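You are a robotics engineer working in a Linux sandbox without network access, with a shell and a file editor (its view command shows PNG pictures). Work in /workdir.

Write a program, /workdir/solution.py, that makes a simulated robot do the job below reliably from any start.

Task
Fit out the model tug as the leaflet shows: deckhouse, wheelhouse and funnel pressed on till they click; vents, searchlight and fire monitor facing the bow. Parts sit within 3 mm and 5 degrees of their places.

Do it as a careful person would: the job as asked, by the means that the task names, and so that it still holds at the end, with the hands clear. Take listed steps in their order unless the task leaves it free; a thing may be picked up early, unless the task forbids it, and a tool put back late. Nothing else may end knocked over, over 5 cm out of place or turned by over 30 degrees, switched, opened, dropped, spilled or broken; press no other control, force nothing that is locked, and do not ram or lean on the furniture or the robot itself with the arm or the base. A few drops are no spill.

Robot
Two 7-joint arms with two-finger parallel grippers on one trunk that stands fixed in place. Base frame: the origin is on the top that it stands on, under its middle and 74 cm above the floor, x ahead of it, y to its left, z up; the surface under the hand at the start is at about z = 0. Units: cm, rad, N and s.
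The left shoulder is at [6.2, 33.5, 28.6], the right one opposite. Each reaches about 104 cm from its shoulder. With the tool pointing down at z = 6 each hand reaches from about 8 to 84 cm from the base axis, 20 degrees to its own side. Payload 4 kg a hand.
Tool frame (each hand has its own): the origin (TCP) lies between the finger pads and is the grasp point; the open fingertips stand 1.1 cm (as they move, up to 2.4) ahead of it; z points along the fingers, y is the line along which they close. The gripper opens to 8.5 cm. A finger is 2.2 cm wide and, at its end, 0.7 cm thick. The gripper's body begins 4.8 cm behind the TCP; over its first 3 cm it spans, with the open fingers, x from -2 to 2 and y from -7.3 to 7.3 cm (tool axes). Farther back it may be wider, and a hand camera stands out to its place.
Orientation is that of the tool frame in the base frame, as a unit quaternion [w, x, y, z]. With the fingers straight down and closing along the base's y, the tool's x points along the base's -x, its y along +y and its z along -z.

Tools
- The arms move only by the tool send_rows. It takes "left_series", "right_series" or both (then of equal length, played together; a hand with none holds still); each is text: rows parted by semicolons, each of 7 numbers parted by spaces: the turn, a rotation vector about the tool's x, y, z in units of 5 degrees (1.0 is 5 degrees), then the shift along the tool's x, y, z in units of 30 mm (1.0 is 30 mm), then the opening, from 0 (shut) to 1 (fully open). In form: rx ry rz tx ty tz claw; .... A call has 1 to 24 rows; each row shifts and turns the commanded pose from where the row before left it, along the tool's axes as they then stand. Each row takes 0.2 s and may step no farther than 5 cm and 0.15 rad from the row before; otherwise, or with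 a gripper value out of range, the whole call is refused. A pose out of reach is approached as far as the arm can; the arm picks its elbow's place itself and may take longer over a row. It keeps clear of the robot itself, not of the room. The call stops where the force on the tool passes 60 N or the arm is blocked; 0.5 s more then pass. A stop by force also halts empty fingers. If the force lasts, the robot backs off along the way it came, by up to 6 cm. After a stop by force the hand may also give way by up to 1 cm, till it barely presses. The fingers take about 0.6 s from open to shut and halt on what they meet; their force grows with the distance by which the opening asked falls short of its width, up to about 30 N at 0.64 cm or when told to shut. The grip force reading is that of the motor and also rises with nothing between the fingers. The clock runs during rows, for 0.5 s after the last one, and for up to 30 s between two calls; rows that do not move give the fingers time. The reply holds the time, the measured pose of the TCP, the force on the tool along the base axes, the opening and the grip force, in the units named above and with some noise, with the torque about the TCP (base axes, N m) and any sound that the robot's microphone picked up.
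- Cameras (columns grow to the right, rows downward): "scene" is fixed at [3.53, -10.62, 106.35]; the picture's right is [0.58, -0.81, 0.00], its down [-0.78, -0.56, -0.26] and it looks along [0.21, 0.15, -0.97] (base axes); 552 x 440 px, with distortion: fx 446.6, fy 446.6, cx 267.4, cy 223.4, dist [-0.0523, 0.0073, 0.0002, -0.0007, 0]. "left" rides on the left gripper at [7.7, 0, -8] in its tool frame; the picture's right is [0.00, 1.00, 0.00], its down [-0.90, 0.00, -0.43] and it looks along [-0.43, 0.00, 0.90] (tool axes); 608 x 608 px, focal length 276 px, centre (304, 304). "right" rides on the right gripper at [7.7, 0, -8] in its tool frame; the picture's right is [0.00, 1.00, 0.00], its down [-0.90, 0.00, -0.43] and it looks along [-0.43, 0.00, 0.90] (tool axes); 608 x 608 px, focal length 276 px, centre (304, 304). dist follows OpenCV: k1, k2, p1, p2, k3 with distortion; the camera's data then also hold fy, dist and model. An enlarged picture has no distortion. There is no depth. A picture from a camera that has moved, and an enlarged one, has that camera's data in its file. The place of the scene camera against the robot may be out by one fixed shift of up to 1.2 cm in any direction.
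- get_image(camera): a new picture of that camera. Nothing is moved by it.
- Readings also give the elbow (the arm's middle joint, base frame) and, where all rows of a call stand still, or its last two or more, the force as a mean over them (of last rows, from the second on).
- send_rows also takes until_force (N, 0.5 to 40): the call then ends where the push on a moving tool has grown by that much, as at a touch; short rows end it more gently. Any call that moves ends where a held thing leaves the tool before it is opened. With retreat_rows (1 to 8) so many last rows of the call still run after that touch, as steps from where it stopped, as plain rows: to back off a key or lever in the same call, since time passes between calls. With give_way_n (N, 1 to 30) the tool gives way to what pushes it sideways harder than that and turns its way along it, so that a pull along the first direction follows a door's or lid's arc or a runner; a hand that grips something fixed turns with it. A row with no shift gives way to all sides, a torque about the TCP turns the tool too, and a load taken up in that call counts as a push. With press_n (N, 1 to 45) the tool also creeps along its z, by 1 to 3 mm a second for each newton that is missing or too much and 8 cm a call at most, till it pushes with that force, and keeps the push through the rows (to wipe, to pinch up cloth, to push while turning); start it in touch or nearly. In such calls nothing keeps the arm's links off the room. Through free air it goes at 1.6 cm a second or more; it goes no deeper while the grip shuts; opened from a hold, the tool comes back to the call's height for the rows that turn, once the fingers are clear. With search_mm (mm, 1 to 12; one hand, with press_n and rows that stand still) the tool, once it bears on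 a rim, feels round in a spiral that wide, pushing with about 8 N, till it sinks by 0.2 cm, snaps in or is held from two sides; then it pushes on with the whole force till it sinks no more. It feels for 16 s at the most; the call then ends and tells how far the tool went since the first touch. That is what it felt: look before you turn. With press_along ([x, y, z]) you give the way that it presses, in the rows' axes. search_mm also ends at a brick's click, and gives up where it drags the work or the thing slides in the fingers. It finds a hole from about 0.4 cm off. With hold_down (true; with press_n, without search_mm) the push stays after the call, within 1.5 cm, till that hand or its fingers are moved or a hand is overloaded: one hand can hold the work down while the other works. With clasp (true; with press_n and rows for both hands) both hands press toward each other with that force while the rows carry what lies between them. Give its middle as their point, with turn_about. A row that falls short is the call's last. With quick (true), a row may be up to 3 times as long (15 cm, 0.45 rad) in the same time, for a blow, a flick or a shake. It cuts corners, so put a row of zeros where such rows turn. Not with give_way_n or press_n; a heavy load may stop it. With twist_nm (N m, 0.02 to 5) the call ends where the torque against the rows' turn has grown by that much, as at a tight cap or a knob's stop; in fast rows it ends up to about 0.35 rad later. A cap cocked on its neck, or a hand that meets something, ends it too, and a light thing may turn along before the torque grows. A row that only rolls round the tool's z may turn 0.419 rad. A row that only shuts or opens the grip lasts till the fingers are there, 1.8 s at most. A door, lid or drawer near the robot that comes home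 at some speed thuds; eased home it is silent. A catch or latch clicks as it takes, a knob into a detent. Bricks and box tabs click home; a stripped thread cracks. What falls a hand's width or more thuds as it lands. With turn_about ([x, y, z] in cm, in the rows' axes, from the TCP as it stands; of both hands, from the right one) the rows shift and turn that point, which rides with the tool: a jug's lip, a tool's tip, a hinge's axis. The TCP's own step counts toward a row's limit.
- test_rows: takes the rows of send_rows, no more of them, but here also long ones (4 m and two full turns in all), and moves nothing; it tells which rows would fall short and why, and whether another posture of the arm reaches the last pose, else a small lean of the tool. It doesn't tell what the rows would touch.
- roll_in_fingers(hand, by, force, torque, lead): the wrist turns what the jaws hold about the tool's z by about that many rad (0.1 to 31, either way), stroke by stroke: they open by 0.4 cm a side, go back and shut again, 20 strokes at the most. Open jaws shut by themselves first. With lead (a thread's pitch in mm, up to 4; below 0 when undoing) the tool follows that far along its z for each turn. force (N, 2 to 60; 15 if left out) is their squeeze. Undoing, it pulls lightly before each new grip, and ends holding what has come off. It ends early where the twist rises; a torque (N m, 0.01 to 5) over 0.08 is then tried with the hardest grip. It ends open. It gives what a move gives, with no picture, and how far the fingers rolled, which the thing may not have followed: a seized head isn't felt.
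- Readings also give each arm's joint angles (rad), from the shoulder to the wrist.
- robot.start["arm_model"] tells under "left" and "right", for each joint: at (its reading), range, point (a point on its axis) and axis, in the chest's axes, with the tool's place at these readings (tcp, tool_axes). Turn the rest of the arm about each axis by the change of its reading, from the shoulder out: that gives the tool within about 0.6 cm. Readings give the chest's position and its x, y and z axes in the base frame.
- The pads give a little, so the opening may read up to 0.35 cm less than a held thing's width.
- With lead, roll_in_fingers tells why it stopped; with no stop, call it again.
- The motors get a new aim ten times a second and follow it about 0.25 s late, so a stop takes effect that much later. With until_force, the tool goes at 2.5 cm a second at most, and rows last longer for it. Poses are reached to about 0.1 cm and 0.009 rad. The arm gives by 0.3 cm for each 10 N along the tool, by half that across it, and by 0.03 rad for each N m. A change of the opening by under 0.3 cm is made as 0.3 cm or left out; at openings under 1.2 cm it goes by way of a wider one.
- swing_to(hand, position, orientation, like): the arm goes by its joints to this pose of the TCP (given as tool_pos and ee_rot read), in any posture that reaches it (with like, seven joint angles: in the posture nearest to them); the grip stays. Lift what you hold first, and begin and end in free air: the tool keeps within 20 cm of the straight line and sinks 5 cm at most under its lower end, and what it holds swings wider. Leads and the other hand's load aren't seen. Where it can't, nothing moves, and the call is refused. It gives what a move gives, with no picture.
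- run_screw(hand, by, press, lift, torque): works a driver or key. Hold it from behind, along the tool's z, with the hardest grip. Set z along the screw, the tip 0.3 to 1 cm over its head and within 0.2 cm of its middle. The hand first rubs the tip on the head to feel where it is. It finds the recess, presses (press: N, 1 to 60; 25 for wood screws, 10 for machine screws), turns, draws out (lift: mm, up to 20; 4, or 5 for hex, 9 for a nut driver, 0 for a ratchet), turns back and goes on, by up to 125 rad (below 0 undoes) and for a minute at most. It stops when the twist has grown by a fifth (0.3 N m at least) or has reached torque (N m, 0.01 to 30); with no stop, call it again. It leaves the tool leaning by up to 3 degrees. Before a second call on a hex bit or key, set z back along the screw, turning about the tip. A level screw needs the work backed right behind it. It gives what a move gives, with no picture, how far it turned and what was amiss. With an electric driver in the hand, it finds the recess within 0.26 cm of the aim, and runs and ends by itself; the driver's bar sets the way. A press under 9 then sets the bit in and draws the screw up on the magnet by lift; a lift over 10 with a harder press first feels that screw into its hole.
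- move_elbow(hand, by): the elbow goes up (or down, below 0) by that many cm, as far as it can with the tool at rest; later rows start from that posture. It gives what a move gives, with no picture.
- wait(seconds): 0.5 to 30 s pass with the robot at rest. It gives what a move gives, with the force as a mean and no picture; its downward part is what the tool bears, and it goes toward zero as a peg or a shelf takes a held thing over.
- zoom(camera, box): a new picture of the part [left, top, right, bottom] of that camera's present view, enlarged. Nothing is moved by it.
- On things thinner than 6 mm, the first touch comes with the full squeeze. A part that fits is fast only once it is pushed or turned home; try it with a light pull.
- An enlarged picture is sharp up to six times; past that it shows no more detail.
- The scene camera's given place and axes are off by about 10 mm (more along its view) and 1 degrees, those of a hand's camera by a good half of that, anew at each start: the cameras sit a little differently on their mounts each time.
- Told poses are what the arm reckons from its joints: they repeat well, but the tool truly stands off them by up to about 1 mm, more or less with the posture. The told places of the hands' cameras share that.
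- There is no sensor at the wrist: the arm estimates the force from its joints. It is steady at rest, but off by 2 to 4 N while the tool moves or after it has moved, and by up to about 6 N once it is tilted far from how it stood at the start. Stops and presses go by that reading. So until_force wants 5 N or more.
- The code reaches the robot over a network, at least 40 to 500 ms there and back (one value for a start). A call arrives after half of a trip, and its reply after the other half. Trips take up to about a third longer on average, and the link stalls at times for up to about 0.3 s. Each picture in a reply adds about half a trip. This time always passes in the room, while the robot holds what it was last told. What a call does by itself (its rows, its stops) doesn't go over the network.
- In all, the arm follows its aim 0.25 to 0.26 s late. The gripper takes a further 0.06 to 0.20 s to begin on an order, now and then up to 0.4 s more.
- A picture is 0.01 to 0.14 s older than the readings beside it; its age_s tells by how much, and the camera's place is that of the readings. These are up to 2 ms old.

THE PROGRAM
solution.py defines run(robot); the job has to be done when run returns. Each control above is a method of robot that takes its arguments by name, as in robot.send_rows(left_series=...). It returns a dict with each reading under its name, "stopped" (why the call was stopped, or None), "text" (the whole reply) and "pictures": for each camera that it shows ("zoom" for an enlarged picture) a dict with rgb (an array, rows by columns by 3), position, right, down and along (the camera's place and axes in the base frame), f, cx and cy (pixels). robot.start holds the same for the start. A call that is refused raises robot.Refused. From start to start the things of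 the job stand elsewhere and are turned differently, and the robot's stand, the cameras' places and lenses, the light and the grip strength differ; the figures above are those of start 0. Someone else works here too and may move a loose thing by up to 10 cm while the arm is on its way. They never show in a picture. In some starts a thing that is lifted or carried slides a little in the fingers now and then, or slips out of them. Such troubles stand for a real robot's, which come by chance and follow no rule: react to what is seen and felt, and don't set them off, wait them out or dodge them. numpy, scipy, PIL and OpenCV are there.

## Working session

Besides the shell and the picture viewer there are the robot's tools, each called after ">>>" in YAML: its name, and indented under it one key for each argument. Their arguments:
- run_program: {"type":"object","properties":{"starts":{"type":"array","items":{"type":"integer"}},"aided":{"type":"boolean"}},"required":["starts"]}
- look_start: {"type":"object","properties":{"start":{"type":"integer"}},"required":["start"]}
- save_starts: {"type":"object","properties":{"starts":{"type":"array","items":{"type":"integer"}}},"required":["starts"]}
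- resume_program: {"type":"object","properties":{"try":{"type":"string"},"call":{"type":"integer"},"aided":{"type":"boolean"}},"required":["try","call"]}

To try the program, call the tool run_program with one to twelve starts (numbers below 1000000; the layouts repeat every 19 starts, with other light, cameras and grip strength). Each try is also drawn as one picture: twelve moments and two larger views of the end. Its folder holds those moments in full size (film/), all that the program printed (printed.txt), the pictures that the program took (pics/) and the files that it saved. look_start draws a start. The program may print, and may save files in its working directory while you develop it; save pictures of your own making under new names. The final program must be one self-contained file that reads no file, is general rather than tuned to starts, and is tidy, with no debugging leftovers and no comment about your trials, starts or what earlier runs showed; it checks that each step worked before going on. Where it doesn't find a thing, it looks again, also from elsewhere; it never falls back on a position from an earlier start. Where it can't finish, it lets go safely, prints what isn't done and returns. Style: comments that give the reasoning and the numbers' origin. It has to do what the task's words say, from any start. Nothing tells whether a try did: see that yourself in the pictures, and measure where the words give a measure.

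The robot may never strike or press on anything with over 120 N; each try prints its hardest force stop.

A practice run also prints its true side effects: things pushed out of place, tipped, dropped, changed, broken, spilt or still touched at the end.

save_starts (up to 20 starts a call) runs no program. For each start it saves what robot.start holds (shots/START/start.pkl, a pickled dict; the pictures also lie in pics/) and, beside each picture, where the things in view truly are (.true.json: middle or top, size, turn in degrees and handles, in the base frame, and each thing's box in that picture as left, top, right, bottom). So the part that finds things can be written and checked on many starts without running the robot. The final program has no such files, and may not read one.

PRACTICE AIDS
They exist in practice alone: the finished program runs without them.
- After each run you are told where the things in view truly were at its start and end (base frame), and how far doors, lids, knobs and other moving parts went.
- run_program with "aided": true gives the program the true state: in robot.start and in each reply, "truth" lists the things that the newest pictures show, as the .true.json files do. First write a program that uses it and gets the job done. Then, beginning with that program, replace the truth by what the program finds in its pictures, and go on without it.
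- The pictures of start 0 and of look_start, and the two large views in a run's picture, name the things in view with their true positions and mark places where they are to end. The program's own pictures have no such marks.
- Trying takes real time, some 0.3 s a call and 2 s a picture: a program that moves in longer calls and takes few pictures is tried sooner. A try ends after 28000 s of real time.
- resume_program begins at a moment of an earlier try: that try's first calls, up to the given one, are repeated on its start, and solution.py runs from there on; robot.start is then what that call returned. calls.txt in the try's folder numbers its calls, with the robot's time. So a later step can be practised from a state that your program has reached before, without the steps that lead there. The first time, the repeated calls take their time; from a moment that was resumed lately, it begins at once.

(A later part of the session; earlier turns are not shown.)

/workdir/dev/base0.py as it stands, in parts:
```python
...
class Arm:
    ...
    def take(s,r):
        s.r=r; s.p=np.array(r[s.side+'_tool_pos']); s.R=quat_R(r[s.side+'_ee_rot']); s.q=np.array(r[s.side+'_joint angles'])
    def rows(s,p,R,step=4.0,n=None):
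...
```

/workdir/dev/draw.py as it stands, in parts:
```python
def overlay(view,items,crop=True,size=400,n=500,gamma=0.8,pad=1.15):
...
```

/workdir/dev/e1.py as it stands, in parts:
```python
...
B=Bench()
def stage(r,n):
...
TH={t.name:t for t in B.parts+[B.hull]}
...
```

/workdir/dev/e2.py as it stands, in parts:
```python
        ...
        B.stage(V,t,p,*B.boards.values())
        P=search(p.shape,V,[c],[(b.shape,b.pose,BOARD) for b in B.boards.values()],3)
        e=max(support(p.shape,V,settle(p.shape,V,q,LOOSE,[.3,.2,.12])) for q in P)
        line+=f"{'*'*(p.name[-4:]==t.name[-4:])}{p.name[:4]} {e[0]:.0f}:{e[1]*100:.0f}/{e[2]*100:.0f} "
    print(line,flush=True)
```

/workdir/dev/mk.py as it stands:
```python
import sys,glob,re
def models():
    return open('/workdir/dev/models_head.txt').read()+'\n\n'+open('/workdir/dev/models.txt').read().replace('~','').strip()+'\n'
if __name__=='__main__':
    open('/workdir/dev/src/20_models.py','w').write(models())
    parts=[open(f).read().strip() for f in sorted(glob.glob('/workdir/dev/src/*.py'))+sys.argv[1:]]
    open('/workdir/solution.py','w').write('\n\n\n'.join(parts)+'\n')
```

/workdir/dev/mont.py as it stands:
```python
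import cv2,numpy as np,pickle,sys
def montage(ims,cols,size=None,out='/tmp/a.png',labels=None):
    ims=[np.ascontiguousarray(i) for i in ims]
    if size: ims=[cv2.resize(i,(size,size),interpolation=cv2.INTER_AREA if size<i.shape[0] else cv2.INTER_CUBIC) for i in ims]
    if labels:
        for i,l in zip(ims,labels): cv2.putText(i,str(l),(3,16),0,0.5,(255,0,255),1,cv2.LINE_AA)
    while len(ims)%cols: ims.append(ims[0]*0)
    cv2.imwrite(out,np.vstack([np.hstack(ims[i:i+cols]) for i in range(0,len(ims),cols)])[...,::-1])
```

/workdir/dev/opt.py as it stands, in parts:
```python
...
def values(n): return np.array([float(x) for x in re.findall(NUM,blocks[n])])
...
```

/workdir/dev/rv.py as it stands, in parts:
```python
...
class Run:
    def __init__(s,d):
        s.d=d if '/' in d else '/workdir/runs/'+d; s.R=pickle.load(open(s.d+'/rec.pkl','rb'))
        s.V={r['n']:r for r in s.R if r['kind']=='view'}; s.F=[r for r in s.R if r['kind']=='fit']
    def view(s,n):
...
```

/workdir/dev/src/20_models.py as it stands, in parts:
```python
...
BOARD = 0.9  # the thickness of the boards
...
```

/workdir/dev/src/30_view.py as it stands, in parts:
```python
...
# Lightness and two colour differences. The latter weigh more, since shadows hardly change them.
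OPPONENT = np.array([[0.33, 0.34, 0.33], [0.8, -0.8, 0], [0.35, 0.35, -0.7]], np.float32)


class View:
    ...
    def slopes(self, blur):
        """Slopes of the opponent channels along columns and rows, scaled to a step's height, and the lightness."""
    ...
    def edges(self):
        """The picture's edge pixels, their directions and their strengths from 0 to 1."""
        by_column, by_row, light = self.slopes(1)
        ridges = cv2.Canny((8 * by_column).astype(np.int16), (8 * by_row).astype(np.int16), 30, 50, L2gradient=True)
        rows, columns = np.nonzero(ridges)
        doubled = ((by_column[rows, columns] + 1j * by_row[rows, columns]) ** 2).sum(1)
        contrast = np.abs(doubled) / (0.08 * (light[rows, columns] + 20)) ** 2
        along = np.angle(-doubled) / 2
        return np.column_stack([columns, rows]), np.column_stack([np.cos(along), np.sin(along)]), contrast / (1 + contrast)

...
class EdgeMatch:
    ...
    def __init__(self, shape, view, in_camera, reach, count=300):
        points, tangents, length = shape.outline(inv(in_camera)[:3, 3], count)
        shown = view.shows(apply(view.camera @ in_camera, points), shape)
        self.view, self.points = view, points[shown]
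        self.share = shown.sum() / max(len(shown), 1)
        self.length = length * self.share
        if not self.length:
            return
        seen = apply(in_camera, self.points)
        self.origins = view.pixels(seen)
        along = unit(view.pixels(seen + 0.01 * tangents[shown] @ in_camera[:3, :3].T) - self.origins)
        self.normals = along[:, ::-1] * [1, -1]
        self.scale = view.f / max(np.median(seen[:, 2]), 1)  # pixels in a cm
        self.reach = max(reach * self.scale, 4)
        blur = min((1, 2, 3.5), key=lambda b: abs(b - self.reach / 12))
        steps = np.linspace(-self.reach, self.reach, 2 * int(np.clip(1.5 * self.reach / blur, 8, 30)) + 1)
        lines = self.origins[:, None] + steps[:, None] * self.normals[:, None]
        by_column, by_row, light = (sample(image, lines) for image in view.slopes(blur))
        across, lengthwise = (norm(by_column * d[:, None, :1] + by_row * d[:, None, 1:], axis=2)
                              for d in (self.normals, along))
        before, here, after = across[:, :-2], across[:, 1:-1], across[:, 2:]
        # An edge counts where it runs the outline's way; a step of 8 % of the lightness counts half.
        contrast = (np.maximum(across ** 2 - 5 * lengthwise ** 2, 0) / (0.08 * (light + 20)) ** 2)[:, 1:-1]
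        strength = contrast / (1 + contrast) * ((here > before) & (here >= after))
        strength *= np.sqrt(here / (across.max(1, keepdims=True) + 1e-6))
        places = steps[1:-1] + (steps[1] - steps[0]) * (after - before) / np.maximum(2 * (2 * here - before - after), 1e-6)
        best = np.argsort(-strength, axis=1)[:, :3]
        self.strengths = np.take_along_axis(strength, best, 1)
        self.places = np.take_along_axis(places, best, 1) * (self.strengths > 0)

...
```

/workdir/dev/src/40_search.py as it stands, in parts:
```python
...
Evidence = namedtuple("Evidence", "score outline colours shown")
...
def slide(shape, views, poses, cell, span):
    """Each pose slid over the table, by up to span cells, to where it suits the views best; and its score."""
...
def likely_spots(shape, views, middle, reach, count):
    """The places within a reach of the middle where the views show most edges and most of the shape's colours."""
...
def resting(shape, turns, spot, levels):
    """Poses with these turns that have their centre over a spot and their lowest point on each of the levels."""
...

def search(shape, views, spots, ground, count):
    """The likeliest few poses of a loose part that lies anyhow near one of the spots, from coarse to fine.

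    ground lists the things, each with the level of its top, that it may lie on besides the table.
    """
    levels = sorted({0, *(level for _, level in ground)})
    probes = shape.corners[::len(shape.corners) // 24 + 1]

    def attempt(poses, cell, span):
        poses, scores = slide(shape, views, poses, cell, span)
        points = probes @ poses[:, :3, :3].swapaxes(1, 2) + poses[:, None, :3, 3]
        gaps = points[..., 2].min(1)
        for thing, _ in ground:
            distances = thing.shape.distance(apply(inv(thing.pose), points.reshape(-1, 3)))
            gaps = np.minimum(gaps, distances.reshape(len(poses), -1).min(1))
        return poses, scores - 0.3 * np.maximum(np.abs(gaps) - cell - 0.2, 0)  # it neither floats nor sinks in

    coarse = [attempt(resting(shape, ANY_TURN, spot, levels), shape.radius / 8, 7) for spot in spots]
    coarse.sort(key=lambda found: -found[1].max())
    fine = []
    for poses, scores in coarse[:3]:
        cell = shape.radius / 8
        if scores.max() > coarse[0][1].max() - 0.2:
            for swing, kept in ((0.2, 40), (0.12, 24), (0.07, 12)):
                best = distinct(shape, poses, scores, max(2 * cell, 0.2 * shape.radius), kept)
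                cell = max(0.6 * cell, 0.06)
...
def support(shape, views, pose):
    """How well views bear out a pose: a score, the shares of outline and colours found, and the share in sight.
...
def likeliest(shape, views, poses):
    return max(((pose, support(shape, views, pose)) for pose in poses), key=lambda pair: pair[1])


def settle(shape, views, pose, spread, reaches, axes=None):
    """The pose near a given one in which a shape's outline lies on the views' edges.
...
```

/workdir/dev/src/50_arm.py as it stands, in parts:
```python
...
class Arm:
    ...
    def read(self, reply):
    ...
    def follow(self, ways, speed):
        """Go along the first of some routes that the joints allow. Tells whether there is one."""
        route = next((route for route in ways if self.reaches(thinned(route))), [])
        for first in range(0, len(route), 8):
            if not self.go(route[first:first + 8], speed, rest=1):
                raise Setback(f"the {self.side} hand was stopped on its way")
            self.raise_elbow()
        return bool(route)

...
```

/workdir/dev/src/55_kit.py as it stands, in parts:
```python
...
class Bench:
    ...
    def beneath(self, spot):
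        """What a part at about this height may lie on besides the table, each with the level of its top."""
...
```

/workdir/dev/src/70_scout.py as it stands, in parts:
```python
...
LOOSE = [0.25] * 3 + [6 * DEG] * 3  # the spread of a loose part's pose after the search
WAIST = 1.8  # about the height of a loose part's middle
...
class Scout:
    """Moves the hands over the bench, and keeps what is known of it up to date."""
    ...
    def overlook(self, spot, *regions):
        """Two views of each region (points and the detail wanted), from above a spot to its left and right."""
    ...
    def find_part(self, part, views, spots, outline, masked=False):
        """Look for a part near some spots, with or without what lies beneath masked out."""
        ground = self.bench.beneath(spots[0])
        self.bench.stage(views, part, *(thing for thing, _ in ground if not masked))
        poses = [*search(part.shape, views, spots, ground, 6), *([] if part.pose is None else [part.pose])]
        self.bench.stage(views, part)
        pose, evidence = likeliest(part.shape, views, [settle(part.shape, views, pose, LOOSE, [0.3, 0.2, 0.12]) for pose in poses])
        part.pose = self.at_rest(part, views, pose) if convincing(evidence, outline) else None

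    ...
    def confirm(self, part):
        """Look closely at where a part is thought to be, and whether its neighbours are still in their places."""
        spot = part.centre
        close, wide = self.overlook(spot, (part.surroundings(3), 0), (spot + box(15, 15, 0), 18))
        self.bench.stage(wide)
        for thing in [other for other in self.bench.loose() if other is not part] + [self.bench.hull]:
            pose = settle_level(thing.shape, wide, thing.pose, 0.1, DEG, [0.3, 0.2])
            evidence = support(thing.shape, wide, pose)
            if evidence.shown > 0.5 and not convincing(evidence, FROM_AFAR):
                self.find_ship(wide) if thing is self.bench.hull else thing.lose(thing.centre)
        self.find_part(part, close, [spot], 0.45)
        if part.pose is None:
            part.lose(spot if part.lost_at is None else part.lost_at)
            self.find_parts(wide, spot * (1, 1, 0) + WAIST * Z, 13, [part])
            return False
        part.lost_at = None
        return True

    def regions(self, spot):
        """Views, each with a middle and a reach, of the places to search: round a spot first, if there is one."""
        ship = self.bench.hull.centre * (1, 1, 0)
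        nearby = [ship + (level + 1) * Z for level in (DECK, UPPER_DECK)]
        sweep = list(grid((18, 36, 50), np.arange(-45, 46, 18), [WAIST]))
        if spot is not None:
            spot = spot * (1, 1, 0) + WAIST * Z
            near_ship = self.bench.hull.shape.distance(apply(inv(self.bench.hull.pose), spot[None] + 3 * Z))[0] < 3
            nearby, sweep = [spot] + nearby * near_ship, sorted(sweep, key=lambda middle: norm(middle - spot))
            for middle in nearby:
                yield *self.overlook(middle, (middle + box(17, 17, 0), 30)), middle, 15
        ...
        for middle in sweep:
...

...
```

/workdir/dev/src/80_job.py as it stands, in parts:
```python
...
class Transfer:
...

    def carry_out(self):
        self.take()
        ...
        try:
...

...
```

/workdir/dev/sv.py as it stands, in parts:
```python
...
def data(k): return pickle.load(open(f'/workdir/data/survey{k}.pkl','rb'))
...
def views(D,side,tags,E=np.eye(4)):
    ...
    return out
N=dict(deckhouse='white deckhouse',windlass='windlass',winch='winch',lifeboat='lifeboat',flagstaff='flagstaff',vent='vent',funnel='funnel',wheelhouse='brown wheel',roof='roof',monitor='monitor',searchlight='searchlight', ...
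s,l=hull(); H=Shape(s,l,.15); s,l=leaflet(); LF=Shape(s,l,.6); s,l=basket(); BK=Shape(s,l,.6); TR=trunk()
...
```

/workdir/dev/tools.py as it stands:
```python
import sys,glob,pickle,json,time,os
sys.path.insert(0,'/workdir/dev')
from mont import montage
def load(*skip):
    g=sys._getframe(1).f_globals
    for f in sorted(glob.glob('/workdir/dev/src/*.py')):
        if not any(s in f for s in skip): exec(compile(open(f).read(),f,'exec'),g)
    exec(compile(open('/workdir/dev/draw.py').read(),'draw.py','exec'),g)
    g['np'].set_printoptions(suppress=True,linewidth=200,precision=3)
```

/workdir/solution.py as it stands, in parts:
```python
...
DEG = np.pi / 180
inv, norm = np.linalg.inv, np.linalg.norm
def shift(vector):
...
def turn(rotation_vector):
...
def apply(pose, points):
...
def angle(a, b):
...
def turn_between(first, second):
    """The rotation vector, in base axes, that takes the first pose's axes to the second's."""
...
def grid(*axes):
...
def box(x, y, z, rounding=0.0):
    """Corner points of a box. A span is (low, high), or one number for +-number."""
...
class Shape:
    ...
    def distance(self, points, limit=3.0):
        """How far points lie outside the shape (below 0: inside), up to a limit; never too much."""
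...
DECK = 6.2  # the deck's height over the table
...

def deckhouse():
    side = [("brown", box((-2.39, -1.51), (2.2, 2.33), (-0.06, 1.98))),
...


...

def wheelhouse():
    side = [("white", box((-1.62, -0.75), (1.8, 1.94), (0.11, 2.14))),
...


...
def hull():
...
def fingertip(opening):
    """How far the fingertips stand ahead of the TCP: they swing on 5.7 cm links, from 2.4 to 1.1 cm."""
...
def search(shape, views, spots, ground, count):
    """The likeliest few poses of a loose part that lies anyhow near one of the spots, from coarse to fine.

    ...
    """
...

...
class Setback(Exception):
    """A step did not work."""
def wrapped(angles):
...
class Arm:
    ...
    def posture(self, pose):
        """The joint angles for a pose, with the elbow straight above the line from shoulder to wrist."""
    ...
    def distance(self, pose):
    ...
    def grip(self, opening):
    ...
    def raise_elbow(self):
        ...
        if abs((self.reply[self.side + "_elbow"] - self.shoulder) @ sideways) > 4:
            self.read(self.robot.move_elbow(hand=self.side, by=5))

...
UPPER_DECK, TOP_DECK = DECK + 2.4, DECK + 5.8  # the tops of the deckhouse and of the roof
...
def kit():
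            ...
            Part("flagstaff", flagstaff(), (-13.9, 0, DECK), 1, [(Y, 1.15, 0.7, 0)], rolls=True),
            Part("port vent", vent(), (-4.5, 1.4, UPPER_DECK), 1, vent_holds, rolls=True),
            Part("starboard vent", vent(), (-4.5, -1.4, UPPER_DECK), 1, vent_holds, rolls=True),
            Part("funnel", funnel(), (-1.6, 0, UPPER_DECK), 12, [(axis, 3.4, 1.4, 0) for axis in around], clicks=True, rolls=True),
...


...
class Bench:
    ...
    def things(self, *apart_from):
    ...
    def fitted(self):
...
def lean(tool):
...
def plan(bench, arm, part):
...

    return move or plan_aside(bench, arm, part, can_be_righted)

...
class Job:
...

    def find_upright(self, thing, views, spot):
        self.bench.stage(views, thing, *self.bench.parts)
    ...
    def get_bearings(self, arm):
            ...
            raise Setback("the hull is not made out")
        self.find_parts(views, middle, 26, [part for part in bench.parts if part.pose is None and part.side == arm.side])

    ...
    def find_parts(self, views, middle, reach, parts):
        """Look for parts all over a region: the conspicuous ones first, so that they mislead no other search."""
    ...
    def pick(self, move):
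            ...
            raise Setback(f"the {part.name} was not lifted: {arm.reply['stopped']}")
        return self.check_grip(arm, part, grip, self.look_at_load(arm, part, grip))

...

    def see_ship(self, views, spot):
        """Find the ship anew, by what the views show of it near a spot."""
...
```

```bash
cd /workdir/dev; cat > x_debug.py <<'EOF'
# ---- development hooks
import pickle,time,sys,traceback,re,builtins
np.set_printoptions(suppress=True,linewidth=220,precision=2)
LOG=open('log.txt','w'); REC=[]; T0=time.time(); SC=[]; NV=[0]; TRUTH={}; NOW=[0]; CUR=[None]; ELB=[0]
def log(*a): builtins.print(*a,file=LOG,flush=True)
def print(*a): log('!!',*a); builtins.print(*a)
def six(T): return f"{T[:3,3]} {(turn_between(np.eye(4),T)/DEG).round(1)}"
def wrap(owner,name):
    def deco(f):
        old=getattr(owner,name) if owner else globals()[name]
        new=lambda *a,**k:f(old,*a,**k)
        setattr(owner,name,new) if owner else globals().__setitem__(name,new)
    return deco
def caller(n=3):
    while sys._getframe(n).f_code.co_name.startswith('<'): n+=1
    return sys._getframe(n).f_code.co_name
TN={'hull':'tug hull','deckhouse':'white deckhouse','wheelhouse':'brown wheel','port vent':'vent','starboard vent':'vent'}
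def true_of(name,c):
    L=[t for k,v in TRUTH.items() if TN.get(name,name) in k for t in v]
    return min(L,key=lambda t:norm(c-t['centre'])) if L else None
def vs(name,shape,p):
    c=apply(p,shape.centre); t=true_of(name,c); s=f"c={c} t{angle(p[:3,2],Z)/DEG:.0f} y{np.arctan2(p[1,0],p[0,0])/DEG:.0f}"
    return s+(f" TRUE d={(t['centre']-c).round(1)} t{t['tilt']} y{t['yaw']:.0f}" if t else '')
def ev(r): return f"{r[0]:.0f}:{r[1]*100:.0f}/{r[2]*100:.0f}/{r[3]*100:.0f}"
@wrap(Scout,'__init__')
def _(old,s,r): SC.append(s); old(s,r)
@wrap(Arm,'look')
def _(old,a,*x,**k):
    v=old(a,*x,**k); v.n=NV[0]; NV[0]+=1; s=255/max(255,np.percentile(v.rgb,99.95)); b=SC[0].bench
    cv2.imwrite(f'v{v.n:03d}.jpg',np.clip(v.rgb*s+.5,0,255).astype('u1')[...,::-1],[cv2.IMWRITE_JPEG_QUALITY,95,cv2.IMWRITE_JPEG_SAMPLING_FACTOR,cv2.IMWRITE_JPEG_SAMPLING_FACTOR_444])
    v.rec=dict(kind='view',truth=dict(TRUTH),n=v.n,f=v.f,centre=v.centre,told=v.told,camera=v.camera,w=a.width,side=a.side,by=caller(),pose=a.pose,things={t.name:t.pose for t in b.things()},fitted=[p.name for p in b.fitted()],call=CALLS[0])
    REC.append(v.rec); return v
def note(by,name,views,pose,r):
    for v in views: v.rec['camera']=v.camera
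    REC.append(dict(kind='fit',by=by,name=name,views=[v.n for v in views],pose=pose,ev=tuple(r)))
@wrap(Arm,'go')
def _(old,a,poses,*x,**k):
    r=old(a,poses,*x,**k); R=a.reply; c=caller()
    extra=' '.join(l for l in R['text'].split('\n') if not l.startswith(('left_','right_','time_s','chest','truth')) and 'joints allow' not in l)
    extra=re.sub(r'stopped in row (\d+) \(\w+ hand\): the force on the tool (has )?gr\w+ by',r'stop\1',extra)
    if k.keys()-{'rest'} and (c!='take' or R['stopped']) or extra or c=='grip':
        log(f"   go {c} #{CALLS[0]} t={R['time_s']:.0f} {' '.join(f'{q}={v}' for q,v in k.items() if q not in ('press_along','rest'))} p={a.pose[:3,3]} F={np.round(R[a.side+'_ft_force'])} w={a.width}",extra[:260])
    return r
@wrap(Arm,'trim')
def _(old,a,p,tol):
    n=CALLS[0]; old(a,p,tol)
    if CALLS[0]-n>2 or a.distance(p)>tol: log(f'   trim {CALLS[0]-n} calls, left {(a.pose-p)[:3,3]} {norm(turn_between(a.pose,p)):.4f}')
@wrap(Arm,'swing')
def _(old,a,p): log('  SWING',a.side,a.reply[a.side+'_joint angles'],a.posture(p)); return old(a,p)
def name_of(shape): return ([t.name for t in [SC[0].bench.hull]+SC[0].bench.parts if t.shape is shape]+[None])[0]
PEND=[]
@wrap(None,'support')
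def _(old,shape,views,pose):
    r=old(shape,views,pose); n=name_of(shape); c=caller()
    if c in('confirm','see_ship','attempt'):
        if r.shown>.2 or c=='attempt': PEND.append(f"{n[:4]*(c!='attempt')}{r[1]*100:.0f}"+(f"/{r[2]*100:.0f}" if c=='confirm' else ''))
    elif n and c not in('likeliest','find_upright'):
        log(f'  {c} {n} v{[v.n for v in views]} {ev(r)}',vs(n,shape,pose)); note(c,n,views,pose,r)
        if c=='inspect':
            p=[p for p in SC[0].bench.parts if p.name==n][0]; log('  SEATED',n,apply(pose,shape.centre)-p.centre,(turn_between(p.pose,pose)/DEG).round(1))
    return r
def pend(): s=' '.join(PEND[:9]); PEND.clear(); return s
@wrap(None,'likeliest')
def _(old,shape,views,poses):
    if PEND: log('  others',pend())
    p,r=old(shape,views,poses); n=name_of(shape)
    log(f'  found {n} v{[v.n for v in views]} {ev(r)} low {apply(p,shape.corners)[:,2].min():.2f}',vs(n,shape,p)); note('find_part',n,views,p,r)
    return p,r
def planned(old,b,arm,p,*x):
    t=time.time(); m=old(b,arm,p,*x)
    log(f"PLAN {old.__name__[5:]} {p.name} {arm.side} {time.time()-t:.0f}s at {time.time()-T0:.0f}s #{CALLS[0]}",m and f"final={m.final} w={m.grip.width:.2f} y={m.grip.tool[:3,1]} tip={apply(m.grip.tool,fingertip(m.grip.width)*Z)} lean {lean(p.pose@m.grip.tool)/DEG:.0f}->{lean(m.target@m.grip.tool)/DEG:.0f} spare {m.spare} take={(p.pose@m.grip.tool)[:3,3]} leave={(m.target@m.grip.tool)[:3,3]}")
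    return m
wrap(None,'plan')(planned); wrap(None,'plan_aside')(planned)
@wrap(Transfer,'check_grip')
def _(old,j,view):
    g=j.grip; c=j.part.shape.centre
    try: old(j,view)
    finally:
        log(f'  grip v{view.n}',pend(),apply(inv(j.grip.tool),c)-apply(inv(g.tool),c),(turn_between(inv(g.tool),inv(j.grip.tool))/DEG).round(1),vs(j.part.name,j.part.shape,j.part.pose).split('] ',1)[1]); note('check_grip',j.part.name,[view],j.part.pose,(0,0,0,0))
@wrap(Transfer,'thread')
def _(old,j,target):
    r=old(j,target); log('  thread',r,(j.arm.pose-target@j.grip.tool)[:3,3]); return r
@wrap(Transfer,'carry_out')
def _(old,j):
    CUR[0]=j
    try: old(j)
    finally: CUR[0]=None
@wrap(Scout,'see_ship')
def _(old,j,views,spot):
    b=j.bench.hull.pose; r=old(j,views,spot); a=j.bench.hull.pose
    log('  ship',r,pend(),(apply(a@inv(b),spot)-spot)[:2],(turn_between(b,a)/DEG).round(2)[2]); note('see_ship','hull',views,a,(0,0,0,0)); return r
CALLS=[0]
class Proxy:
    def __init__(s,r): s._r=r
    def __getattr__(s,n):
        v=getattr(s._r,n)
        if n in('start','Refused'): return v
        def f(**k):
            CALLS[0]+=1; r=v(**k); new={}
            if 'right_elbow' in r: ELB[0]=min(ELB[0],r['right_elbow'][1])
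            if n=='move_elbow': log('   elbow',k['hand'],r[k['hand']+'_elbow'],r['stopped'] or '')
            for t in r.get('truth') or []: new.setdefault(t['name'],[]).append(t)
            for name,L in new.items():
                j=CUR[0]; mine=j and j.arm.opening==0 and TN.get(j.part.name,j.part.name) in name
                for t in L:
                    O=TRUTH.get(name,[])
                    if len(O)>=len(L) and not mine:
                        o=min(O,key=lambda o:norm(np.subtract(o['centre'],t['centre'])))
                        if norm(np.subtract(o['centre'],t['centre']))>.25 or abs(o['tilt']-t['tilt'])>2 or abs(wrapped((o['yaw']-t['yaw'])*DEG))>2.5*DEG:
                            log(f"  ** MOVED #{CALLS[0]} {name} {o['centre']} y{o['yaw']:.0f} t{o['tilt']} -> {t['centre']} y{t['yaw']:.0f} t{t['tilt']}")
                if 'vent' in name and len(L)==1 and len(TRUTH.get(name,[]))==2: L=L+[max(TRUTH[name],key=lambda o:norm(np.subtract(o['centre'],L[0]['centre'])))]
                TRUTH[name]=L
            return r
        return f
def verdict(robot):
    for cam in('scene','left','right'): robot.get_image(camera=cam)
    h=true_of('hull',np.zeros(3)); H=shift((*h['centre'][:2],0))@turn(Z*h['yaw']*DEG); out=[]
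    for p in SC[0].bench.parts:
        c=apply(H@p.seats[0],p.shape.centre); t=true_of(p.name,c); n=len(p.seats)
        d=(t['centre']-c)@H[:3,:3]; y=wrapped(n*(t['yaw']-h['yaw'])*DEG)/DEG/n*(n<3)
        log('FINAL',p.name,d,round(y),t['tilt'])
        if norm(d)>.3 or abs(y)>2.5 or t['tilt']>2: out.append(f"{p.name} {d.round(1)} y{y:.0f} t{t['tilt']}")
    print('off:',out)
@wrap(None,'run')
def _(old,robot):
    P=Proxy(robot)
    try:
        old(P)
        if TRUTH: verdict(P)
    except Exception: log(traceback.format_exc()); print(traceback.format_exc()[-500:])
    pickle.dump(REC,open('rec.pkl','wb')); print(f"{time.time()-T0:.0f}s real, elbow {ELB[0]:.0f}")
EOF
python3 mk.py x_debug.py && cd /tmp && python3 -m pyflakes /workdir/solution.py 2>&1 | grep -v "redefinition of unused '_'" | head; cd /workdir/dev; cat > e3.py <<'EOF'
from e1 import *
import time
class R: start=pickle.load(open('/workdir/shots/0/start.pkl','rb'))
S=Scout(R); S.bench=B
r=Run('011_start9')
F=[f for f in r.F if f['by']=='find_part' and len(f['views'])==4 and f['name']=='starboard vent']
print([f['views'] for f in F])
f=F[2]; stage(r,f['views'][-1]); V=[r.view(n) for n in f['views']]; p=TH['starboard vent']; p.pose=None
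old=likeliest
import rv
def lk(*a):
    q,e=old(*a); print(apply(q,a[0].centre),e); return q,e
rv.likeliest=lk
t=time.time(); S.find_parts(V,np.array([32,28,1.8]),26,[p]); print(p.pose is not None and p.centre,time.time()-t)
EOF
OMP_NUM_THREADS=1 python3 e3.py
```

```text
python3.13: No module named pyflakes
[[7, 8, 9, 10], [7, 8, 9, 10], [84, 85, 86, 87], [84, 85, 86, 87], [88, 89, 90, 91]]
[43.28 37.69  0.87] Evidence(score=np.float64(-0.7217391658719572), outline=np.float64(0.1218056046358565), colours=np.float64(0.9339469241601078), shown=np.float64(1.0))
[24.23 28.59  0.86] Evidence(score=np.float64(2.241395638757588), outline=np.float64(0.4604523371875055), colours=np.float64(0.969462226663978), shown=np.float64(1.0))
[24.28 28.57  1.13] 12.547120571136475
```

```bash
cd /workdir/dev; cat draw.py mont.py; cat >> e3.py <<'EOF'
print([t for t in r.V[87]['truth'] if 'vent' in t['name'] or 'flag' in t['name']])
montage([overlay(v,[(p.shape,p.pose)],size=400,n=60,pad=3.5) for v in V],4)
EOF
OMP_NUM_THREADS=1 python3 e3.py
```

```text
def overlay(view,items,crop=True,size=400,n=500,gamma=0.8,pad=1.15):
    im=(255*(view.rgb/255)**gamma).astype('u1')
    if crop:
        s,T=items[0]; uv=view.project(apply(T,s.corners)); c=(uv.min(0)+uv.max(0))/2; h=(uv.max(0)-uv.min(0)).max()/2*pad+4
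    else: c=np.array([303.5,303.5]); h=304
    k=-size/2/h; M=np.array([[k,0,size/2-k*c[0]],[0,k,size/2-k*c[1]]])
    im=cv2.warpAffine(im,M,(size,size),flags=cv2.INTER_CUBIC)
    for s,T in items:
        if not len(s.edges) or not n: continue
        P=s.outline(apply(inv(T),view.camera[:3,3]),n)[0]; P=apply(T,P); P=P[view.shows(P,s)]
        for u in np.round(view.project(P)*k+M[:,2]).astype(int):
            if 0<=u[0]<size and 0<=u[1]<size: im[u[1],u[0]]=(0,255,255)
    return im
def rectify(view,T,u,v,o,ur,vr,size=470,step=0.5):
    sc=size/max(ur[1]-ur[0],vr[1]-vr[0])
    a=ur[0]+np.arange(size)/sc; b=vr[1]-np.arange(size)/sc
    P=np.array(o)+a[None,:,None]*np.array(u)+b[:,None,None]*np.array(v)
    im=cv2.remap(view.rgb,view.project(apply(T,P)).astype('f4'),None,cv2.INTER_CUBIC)
    im=(255*(im.clip(0,255)/255)**.7).astype('u1'); g=im.copy()
    for t in np.arange(np.ceil(ur[0]/step),a[-1]/step)*step: x=int(round((t-ur[0])*sc)); g[:,x:x+1]=(0,255,255)
    for t in np.arange(np.ceil(b[-1]/step),vr[1]/step)*step: y=int(round((vr[1]-t)*sc)); g[y:y+1]=(0,255,255)
    im=(im*.7+g*.3).astype('u1')
    for t in np.arange(np.ceil(ur[0]/step/2),a[-1]/step/2)*step*2: cv2.putText(im,f'{t:g}',(int((t-ur[0])*sc)+1,size-3),0,.4,(255,255,0),1,cv2.LINE_AA)
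    for t in np.arange(np.ceil(b[-1]/step/2),vr[1]/step/2)*step*2: cv2.putText(im,f'{t:g}',(1,int((vr[1]-t)*sc)-1),0,.4,(255,255,0),1,cv2.LINE_AA)
    return im
import cv2,numpy as np,pickle,sys
def montage(ims,cols,size=None,out='/tmp/a.png',labels=None):
    ims=[np.ascontiguousarray(i) for i in ims]
    if size: ims=[cv2.resize(i,(size,size),interpolation=cv2.INTER_AREA if size<i.shape[0] else cv2.INTER_CUBIC) for i in ims]
    if labels:
        for i,l in zip(ims,labels): cv2.putText(i,str(l),(3,16),0,0.5,(255,0,255),1,cv2.LINE_AA)
    while len(ims)%cols: ims.append(ims[0]*0)
    cv2.imwrite(out,np.vstack([np.hstack(ims[i:i+cols]) for i in range(0,len(ims),cols)])[...,::-1])
[[7, 8, 9, 10], [7, 8, 9, 10], [84, 85, 86, 87], [84, 85, 86, 87], [88, 89, 90, 91]]
[43.28 37.69  0.87] Evidence(score=np.float64(-0.7217391658719572), outline=np.float64(0.1218056046358565), colours=np.float64(0.9339469241601078), shown=np.float64(1.0))
[24.23 28.59  0.86] Evidence(score=np.float64(2.241395638757588), outline=np.float64(0.4604523371875055), colours=np.float64(0.969462226663978), shown=np.float64(1.0))
[24.28 28.57  1.13] 12.083888292312622
[{'name': 'cowl vent', 'centre': [32.2, -8.7, 10.2], 'size': [1.3, 1.5, 3.2], 'yaw': 142.0, 'tilt': 0, 'foot_top_z': [8.6, 11.8]}, {'name': 'cowl vent', 'centre': [23.5, 26.5, 2.5], 'size': [1.3, 1.5, 3.2], 'yaw': -153.0, 'tilt': 0, 'foot_top_z': [0.9, 4.1]}, {'name': 'flagstaff', 'centre': [33.2, 20.2, 1.5], 'size': [2.5, 1.1, 5.4], 'yaw': 141.0, 'tilt': 95, 'foot_top_z': [0.4, 2.7]}]
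```

View /tmp/a.png

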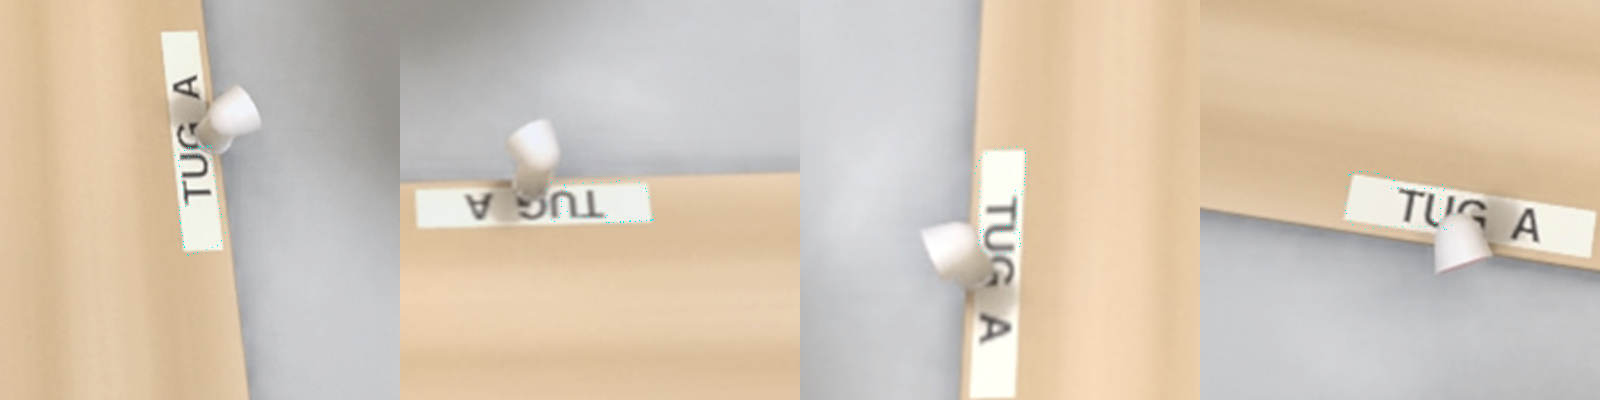

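```bash
cd /workdir/dev; cat >> e3.py <<'EOF'
T=resting(p.shape,turn(Z*-153*DEG)[None,:3,:3],np.array([23.5,26.5]),[.9])[0]
for ids in ([84,85,86,87],[88,89,90,91]):
    V=[r.view(n) for n in ids]; B.stage(V,p)
    T1=settle(p.shape,V,T,LOOSE,[.3,.2,.12]); print(apply(T1,p.shape.centre),np.array(support(p.shape,V,T1)))
    for masked in (True,False):
        B.stage(V,p,*([] if masked else B.boards.values()))
        sp=likely_spots(p.shape,V,np.array([32,28,1.8]),26,14); print(masked,np.array([norm((s-T[:3,3])[:2]) for s in sp]).round(1))
        print(' true score',slide(p.shape,V,T1[None],.22,1)[1],slide(p.shape,V,T1[None],.06,1)[1])
        P=search(p.shape,V,[T[:3,3]],B.beneath(T[:3,3]),6); print([(apply(q,p.shape.centre).round(1)) for q in P],slide(p.shape,V,P,.06,1)[1])
EOF
OMP_NUM_THREADS=1 python3 e3.py | tail -14
```

```text
[23.65 26.43  2.49] [1.37 0.37 0.97 1.  ]
True [23.6 22.5 11.3  8.1  9.5  0.8  9.7 23.8 13.6 11.9 21.7 24.  16.7 12.3]
 true score [0.16] [0.1]
[array([23.7, 26.6,  2.6]), array([23.9, 26.2,  2.6]), array([23.7, 26.7,  1.7]), array([23.6, 26. ,  1.6]), array([23.9, 26.5,  1.7])] [ 0.11  0.1  -0.01 -0.04 -0.03]
False [ 0.9  2.3  2.8 23.6 22.5 11.3  8.1  9.5  1.5  9.7 23.8  1.9 13.6 11.9]
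 true score [0.24] [0.11]
[array([24.5, 28.5,  1.7]), array([24.5, 28.1,  1.7]), array([23.7, 26.4,  2.5]), array([24. , 26.8,  2.5]), array([24.5, 26.2,  1.9]), array([24.6, 25.9,  1.7])] [0.09 0.15 0.1  0.06 0.05 0.04]
[23.49 26.53  2.5 ] [0.27 0.42 0.93 0.21]
True [11.3 24.1 35.8 25.9 33.9 12.7 31.3 13.3 13.2 12.6 32.4 21.9 17.7 30. ]
 true score [0.05] [0.04]
[array([23.4, 26.5,  2.5]), array([23.3, 26.9,  2. ]), array([23.5, 26.3,  2.6]), array([23. , 28. ,  2.1]), array([23. , 27.7,  2.4]), array([23.1, 27.8,  1.4])] [0.05 0.05 0.04 0.04 0.05 0.03]
False [11.3 24.1 35.8 25.9 33.9 12.7 31.3  1.3 13.3 13.2 12.6 32.4 21.9 17.7]
 true score [0.07] [0.03]
[array([23.5, 26.4,  2.5]), array([24.6, 27.5,  2.3]), array([24.7, 25.1,  2.5]), array([24.6, 26.4,  2.5]), array([24.5, 25.3,  1.7]), array([23.4, 26.6,  2.6])] [0.05 0.05 0.03 0.04 0.03 0.05]
```

```bash
cd /workdir/dev; cat > e4.py <<'EOF'
from sv import *
import rv
def nz(v):
    a,b,l=v.slopes(1); g=norm(a,axis=2)[::3,::3]; return np.median(g), np.median(g/(l[::3,::3]+20))*100
for k in range(19):
    D=data(k); print(k,[np.round(nz(views(D,s,('survey',))[1]),2) for s in ('left','right')],end='\n' if k%3==2 else ' ')
for d in ('011_start9','011_start13'):
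    r=rv.Run(d); print([(n,np.round(nz(r.view(n)),2)) for n in (1,8,14,16,17,22,24)])
EOF
OMP_NUM_THREADS=1 python3 e4.py | sed 's/array//g; s/, dtype=float32//g'
```

```text
0 [([2.05, 1.34]), ([1.84, 1.21])] 1 [([1.02, 0.67]), ([0.98, 0.61])] 2 [([1.17, 0.86]), ([1.35, 0.89])]
3 [([1.71, 1.14]), ([0.8, 0.5])] 4 [([1.06, 0.64]), ([1.46, 0.96])] 5 [([1.65, 1.04]), ([1.19, 0.87])]
6 [([0.96, 0.65]), ([1.24, 0.82])] 7 [([1.47, 0.99]), ([0.92, 0.62])] 8 [([2.1 , 1.27]), ([0.83, 0.53])]
9 [([1.81, 1.07]), ([0.95, 0.57])] 10 [([0.85, 0.62]), ([0.84, 0.61])] 11 [([0.97, 0.6 ]), ([1.33, 0.82])]
12 [([1.06, 0.74]), ([1.07, 0.68])] 13 [([1.33, 0.89]), ([0.81, 0.51])] 14 [([1.73, 1.11]), ([0.87, 0.58])]
15 [([1.45, 0.93]), ([1.05, 0.79])] 16 [([1.86, 1.29]), ([1.04, 0.64])] 17 [([1.55, 1.01]), ([1.48, 1.31])]
18 [([1.09, 0.75]), ([0.75, 0.6 ])] [(1, ([1.78, 1.09])), (8, ([1.39, 0.78])), (14, ([1.41, 0.73])), (16, ([1.34, 0.92])), (17, ([1.48, 1.28])), (22, ([1.43, 0.86])), (24, ([1.25, 0.75]))]
[(1, ([1.15, 0.77])), (8, ([1.4 , 0.79])), (14, ([1.69, 0.98])), (16, ([1.46, 1.23])), (17, ([1.42, 1.72])), (22, ([1.12, 0.66])), (24, ([1.3 , 1.16]))]
```

```bash
cd /workdir/dev; python3 - <<'EOF'
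s=open('src/30_view.py').read()
s=s.replace("(0.08 * (light[rows, columns] + 20))","(FAINT * (light[rows, columns] + 20))").replace("(0.08 * (light + 20))","(FAINT * (light + 20))")
s=s.replace("# An edge counts where it runs the outline's way; a step of 8 % of the lightness counts half.","# An edge counts where it runs the outline's way.")
s=s.replace("[0.35, 0.35, -0.7]], np.float32)\n","[0.35, 0.35, -0.7]], np.float32)\nFAINT = 0.045  # a step of this share of the lightness counts as half an edge; the cameras' grain is about 0.01\n")
open('src/30_view.py','w').write(s)
s=open('e2.py').read()
s=s.replace("[(b.shape,b.pose,BOARD) for b in B.boards.values()]","B.beneath(c)").replace("        line+=f\"{'*'","        if e[2]>.35 and e[1]>.3: line+=f\"{'*'")
open('e2.py','w').write(s)
EOF
(OMP_NUM_THREADS=1 timeout 550 python3 e2.py 011_start9 > /tmp/e9.out &  OMP_NUM_THREADS=1 python3 e3.py | grep -v "^\[array\|^True\|^False"; OMP_NUM_THREADS=1 python3 e1.py 011_start9 011_start13 | grep -v find_part4; wait); cat /tmp/e9.out
```

```text
[[7, 8, 9, 10], [7, 8, 9, 10], [84, 85, 86, 87], [84, 85, 86, 87], [88, 89, 90, 91]]
[43.62 37.73  0.94] Evidence(score=np.float64(-0.2630927690208163), outline=np.float64(0.19021706412065617), colours=np.float64(0.9268690700390186), shown=np.float64(1.0))
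[24.36 28.58  1.2 ] Evidence(score=np.float64(2.4491679126836776), outline=np.float64(0.4796889041611008), colours=np.float64(0.9714555989130289), shown=np.float64(1.0))
[24.34 28.6   1.01] 13.045967817306519
[{'name': 'cowl vent', 'centre': [32.2, -8.7, 10.2], 'size': [1.3, 1.5, 3.2], 'yaw': 142.0, 'tilt': 0, 'foot_top_z': [8.6, 11.8]}, {'name': 'cowl vent', 'centre': [23.5, 26.5, 2.5], 'size': [1.3, 1.5, 3.2], 'yaw': -153.0, 'tilt': 0, 'foot_top_z': [0.9, 4.1]}, {'name': 'flagstaff', 'centre': [33.2, 20.2, 1.5], 'size': [2.5, 1.1, 5.4], 'yaw': 141.0, 'tilt': 95, 'foot_top_z': [0.4, 2.7]}]
[23.64 26.43  2.48] [1.84 0.44 0.97 1.  ]
 true score [0.18] [0.12]
 true score [0.27] [0.13]
[23.47 26.58  2.57] [0.37 0.49 0.93 0.21]
 true score [0.04] [0.03]
 true score [0.07] [0.04]
check_grip1 | deckho 87/88 87/85 89/87 89/86 88/65 89/75 | windla 84/64 81/82 80/80 89/88 88/85 83/76 | winch 54/92 50/90 61/90 53/91 54/86 55/88 | lifebo 78/79 86/89 89/88 90/88 91/91 89/89 | flagst 78/30 80/27 84/64 77/61 87/60 | port v 85/64 87/88 86/90 | funnel 81/90 79/91 82/87 | roof 92/87 94/94 93/95 | search 84/68 88/75 88/74 | mast 71/68 65/75 67/72
find_part2 | deckho 86/95 87/96 | windla 75/83 71/86 | winch 61/91 64/90 68/89 71/90 | lifebo 86/96 89/94 | flagst 81/78 81/79 74/77 28/77 70/94 85/83 | port v 84/77 84/69 85/69 86/70 83/69 | starbo 15/87 2/89 5/92 4/91 4/89 70/95 | funnel 79/67 81/67 79/67 82/69 76/57 | wheelh 89/74 90/72 89/73 90/73 89/91 88/90 | roof 82/95 84/95 86/95 84/95 93/99 92/99 | fire m 87/94 87/94 86/93 85/94 77/86 79/86 | search 80/88 80/89 80/90 78/87 71/84 | mast 79/86 77/84 78/85 77/85 80/84 78/84
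get_bearings7 | hull 30/91 36/89 39/91 37/90
pick1 | deckho 89/91 84/94 | windla 84/66 84/85 | winch 53/91 55/95 54/91 56/88 | lifebo 92/95 88/97 | flagst 86/69 88/73 89/68 90/95 | port v 86/79 93/96 93/96 93/96 94/96 | starbo 6/93 87/90 84/90 84/90 77/79 | funnel 83/81 83/61 84/66 82/71 83/70 | wheelh 98/59 96/59 98/60 97/59 98/94 97/94 | roof 92/92 93/92 92/92 92/92 98/98 97/98 | search 91/90 92/91 88/92 92/91 92/79 | mast 67/84 69/86 69/85 71/84 83/92 83/91
seated2 | deckho 85/84 84/85 | windla 78/81 78/70 | winch 60/94 60/90 | lifebo 92/89 94/88 | port v 83/90 | flagst 91/92 | funnel 76/90 | roof 41/84 | search 16/30 | mast 78/90
see_ship1 | hull 68/48 49/44 58/90 77/83 83/91 74/91
see_ship2 | hull 64/81 91/95 77/85 64/87 63/77 45/83
deckhous: *deck 44:86/95 flag 1:32/82 roof 1:49/87 
windlass: *wind 14:77/82 flag -0:36/54 
winch: *winc 11:70/90 flag -1:30/66 
lifeboat: *life 11:87/96 
flagstaf: *flag 5:81/78 port -0:37/58 
port ven: *port 5:84/78 
starboar: 
funnel: flag 1:34/73 *funn 12:80/68 
wheelhou: flag -0:33/64 *whee 8:89/73 
roof: flag 2:40/80 *roof 12:82/95 
fire mon: flag 1:47/54 *fire 5:86/94 
searchli: *sear 5:79/88 
mast: sear 1:40/86 *mast 10:79/85 
```

```bash
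cd /workdir/dev; python3 - <<'EOF'
s=open('src/40_search.py').read()
a=s.index("def search(shape"); b=s.index("    coarse = [attempt(")
s=s[:a]+'''def over_ground(shape, poses, ground):
    """How far a shape floats in each of some poses; below 0 it has sunk in.

    ground lists the things, each with the level of its top, that it may lie on besides the table.
    """
    points = shape.corners[::len(shape.corners) // 24 + 1] @ poses[:, :3, :3].swapaxes(1, 2) + poses[:, None, :3, 3]
    gaps = points[..., 2].min(1)
    for thing, _ in ground:
        distances = thing.shape.distance(apply(inv(thing.pose), points.reshape(-1, 3)))
        gaps = np.minimum(gaps, distances.reshape(len(poses), -1).min(1))
    return gaps


def search(shape, views, spots, ground, count):
    """The likeliest few poses of a loose part that lies anyhow near one of the spots, from coarse to fine."""
    levels = sorted({0, *(level for _, level in ground)})

    def attempt(poses, cell, span):
        poses, scores = slide(shape, views, poses, cell, span)
        return poses, scores - 0.3 * np.maximum(np.abs(over_ground(shape, poses, ground)) - cell - 0.2, 0)

'''+s[b:]
s=s.replace('''    return max(((pose, support(shape, views, pose)) for pose in poses), key=lambda pair: pair[1])''',
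'''    return max(((pose, support(shape, views, pose)) for pose in poses), key=lambda pair: pair[1],
               default=(None, Evidence(0, 0, 0, 0)))''')
open('src/40_search.py','w').write(s)
s=open('src/70_scout.py').read()
s=s.replace('''        pose, evidence = likeliest(part.shape, views, [settle(part.shape, views, pose, LOOSE, [0.3, 0.2, 0.12]) for pose in poses])
''','''        poses = np.array([settle(part.shape, views, pose, LOOSE, [0.3, 0.2, 0.12]) for pose in poses])
        pose, evidence = likeliest(part.shape, views, poses[over_ground(part.shape, poses, ground) > -0.25])
''')
a=s.index("    def regions(self")
s=s[:a]+'''    def hiding_places(self, part):
        """The middles of the regions to search for a part, nearest first to where it was lost or should have been."""
        spot = self.bench.boards[part.side].centre if part.lost_at is None else part.lost_at
        on_deck = apply(self.bench.hull.pose, np.array([(-8, 0, DECK + 1), (8, 0, DECK + 1), (0, 0, UPPER_DECK + 1)]))
        middles = [np.append(spot[:2], WAIST), *on_deck, *grid((20, 42), range(-44, 45, 22), [WAIST])]
        return sorted(middles, key=lambda middle: norm((middle - spot)[:2]))

    def locate(self, part):
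        """Make sure of a loose part's pose, and search for it if it is not where it was."""
        def confirmed():  # a look that fails may turn the part up near by, which takes a second one
            return any(part.pose is not None and self.confirm(part) for _ in range(2))

        if confirmed():
            return
        for middle in self.hiding_places(part):
            part.pose = None
            self.find_parts(*self.overlook(middle, (middle + box(17, 17, 0), 25)), middle, 15, [part])
            if confirmed():
                return
        part.pose = None
        raise Setback(f"the {part.name} is nowhere to be seen")
'''
s=s.replace("spot * (1, 1, 0) + WAIST * Z","np.append(spot[:2], WAIST)")
open('src/70_scout.py','w').write(s)
s=open('x_debug.py').read()
s=s.replace("    p,r=old(shape,views,poses); n=name_of(shape)\n","    p,r=old(shape,views,poses); n=name_of(shape)\n    if p is None: log('  nothing for',n); return p,r\n")
open('x_debug.py','w').write(s)
EOF
OMP_NUM_THREADS=1 python3 e3.py | head -4; python3 mk.py x_debug.py; python3 -c "
import ast;ast.parse(open('/workdir/solution.py').read())"
```

```text
[[7, 8, 9, 10], [7, 8, 9, 10], [84, 85, 86, 87], [84, 85, 86, 87], [88, 89, 90, 91]]
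[43.62 37.73  0.94] Evidence(score=np.float64(-0.2630927690208163), outline=np.float64(0.19021706412065617), colours=np.float64(0.9268690700390186), shown=np.float64(1.0))
[23.64 26.43  2.48] Evidence(score=np.float64(1.8248970333340704), outline=np.float64(0.4349095577080031), colours=np.float64(0.9665084042169826), shown=np.float64(1.0))
[23.64 26.42  2.49] 11.725689172744751
```

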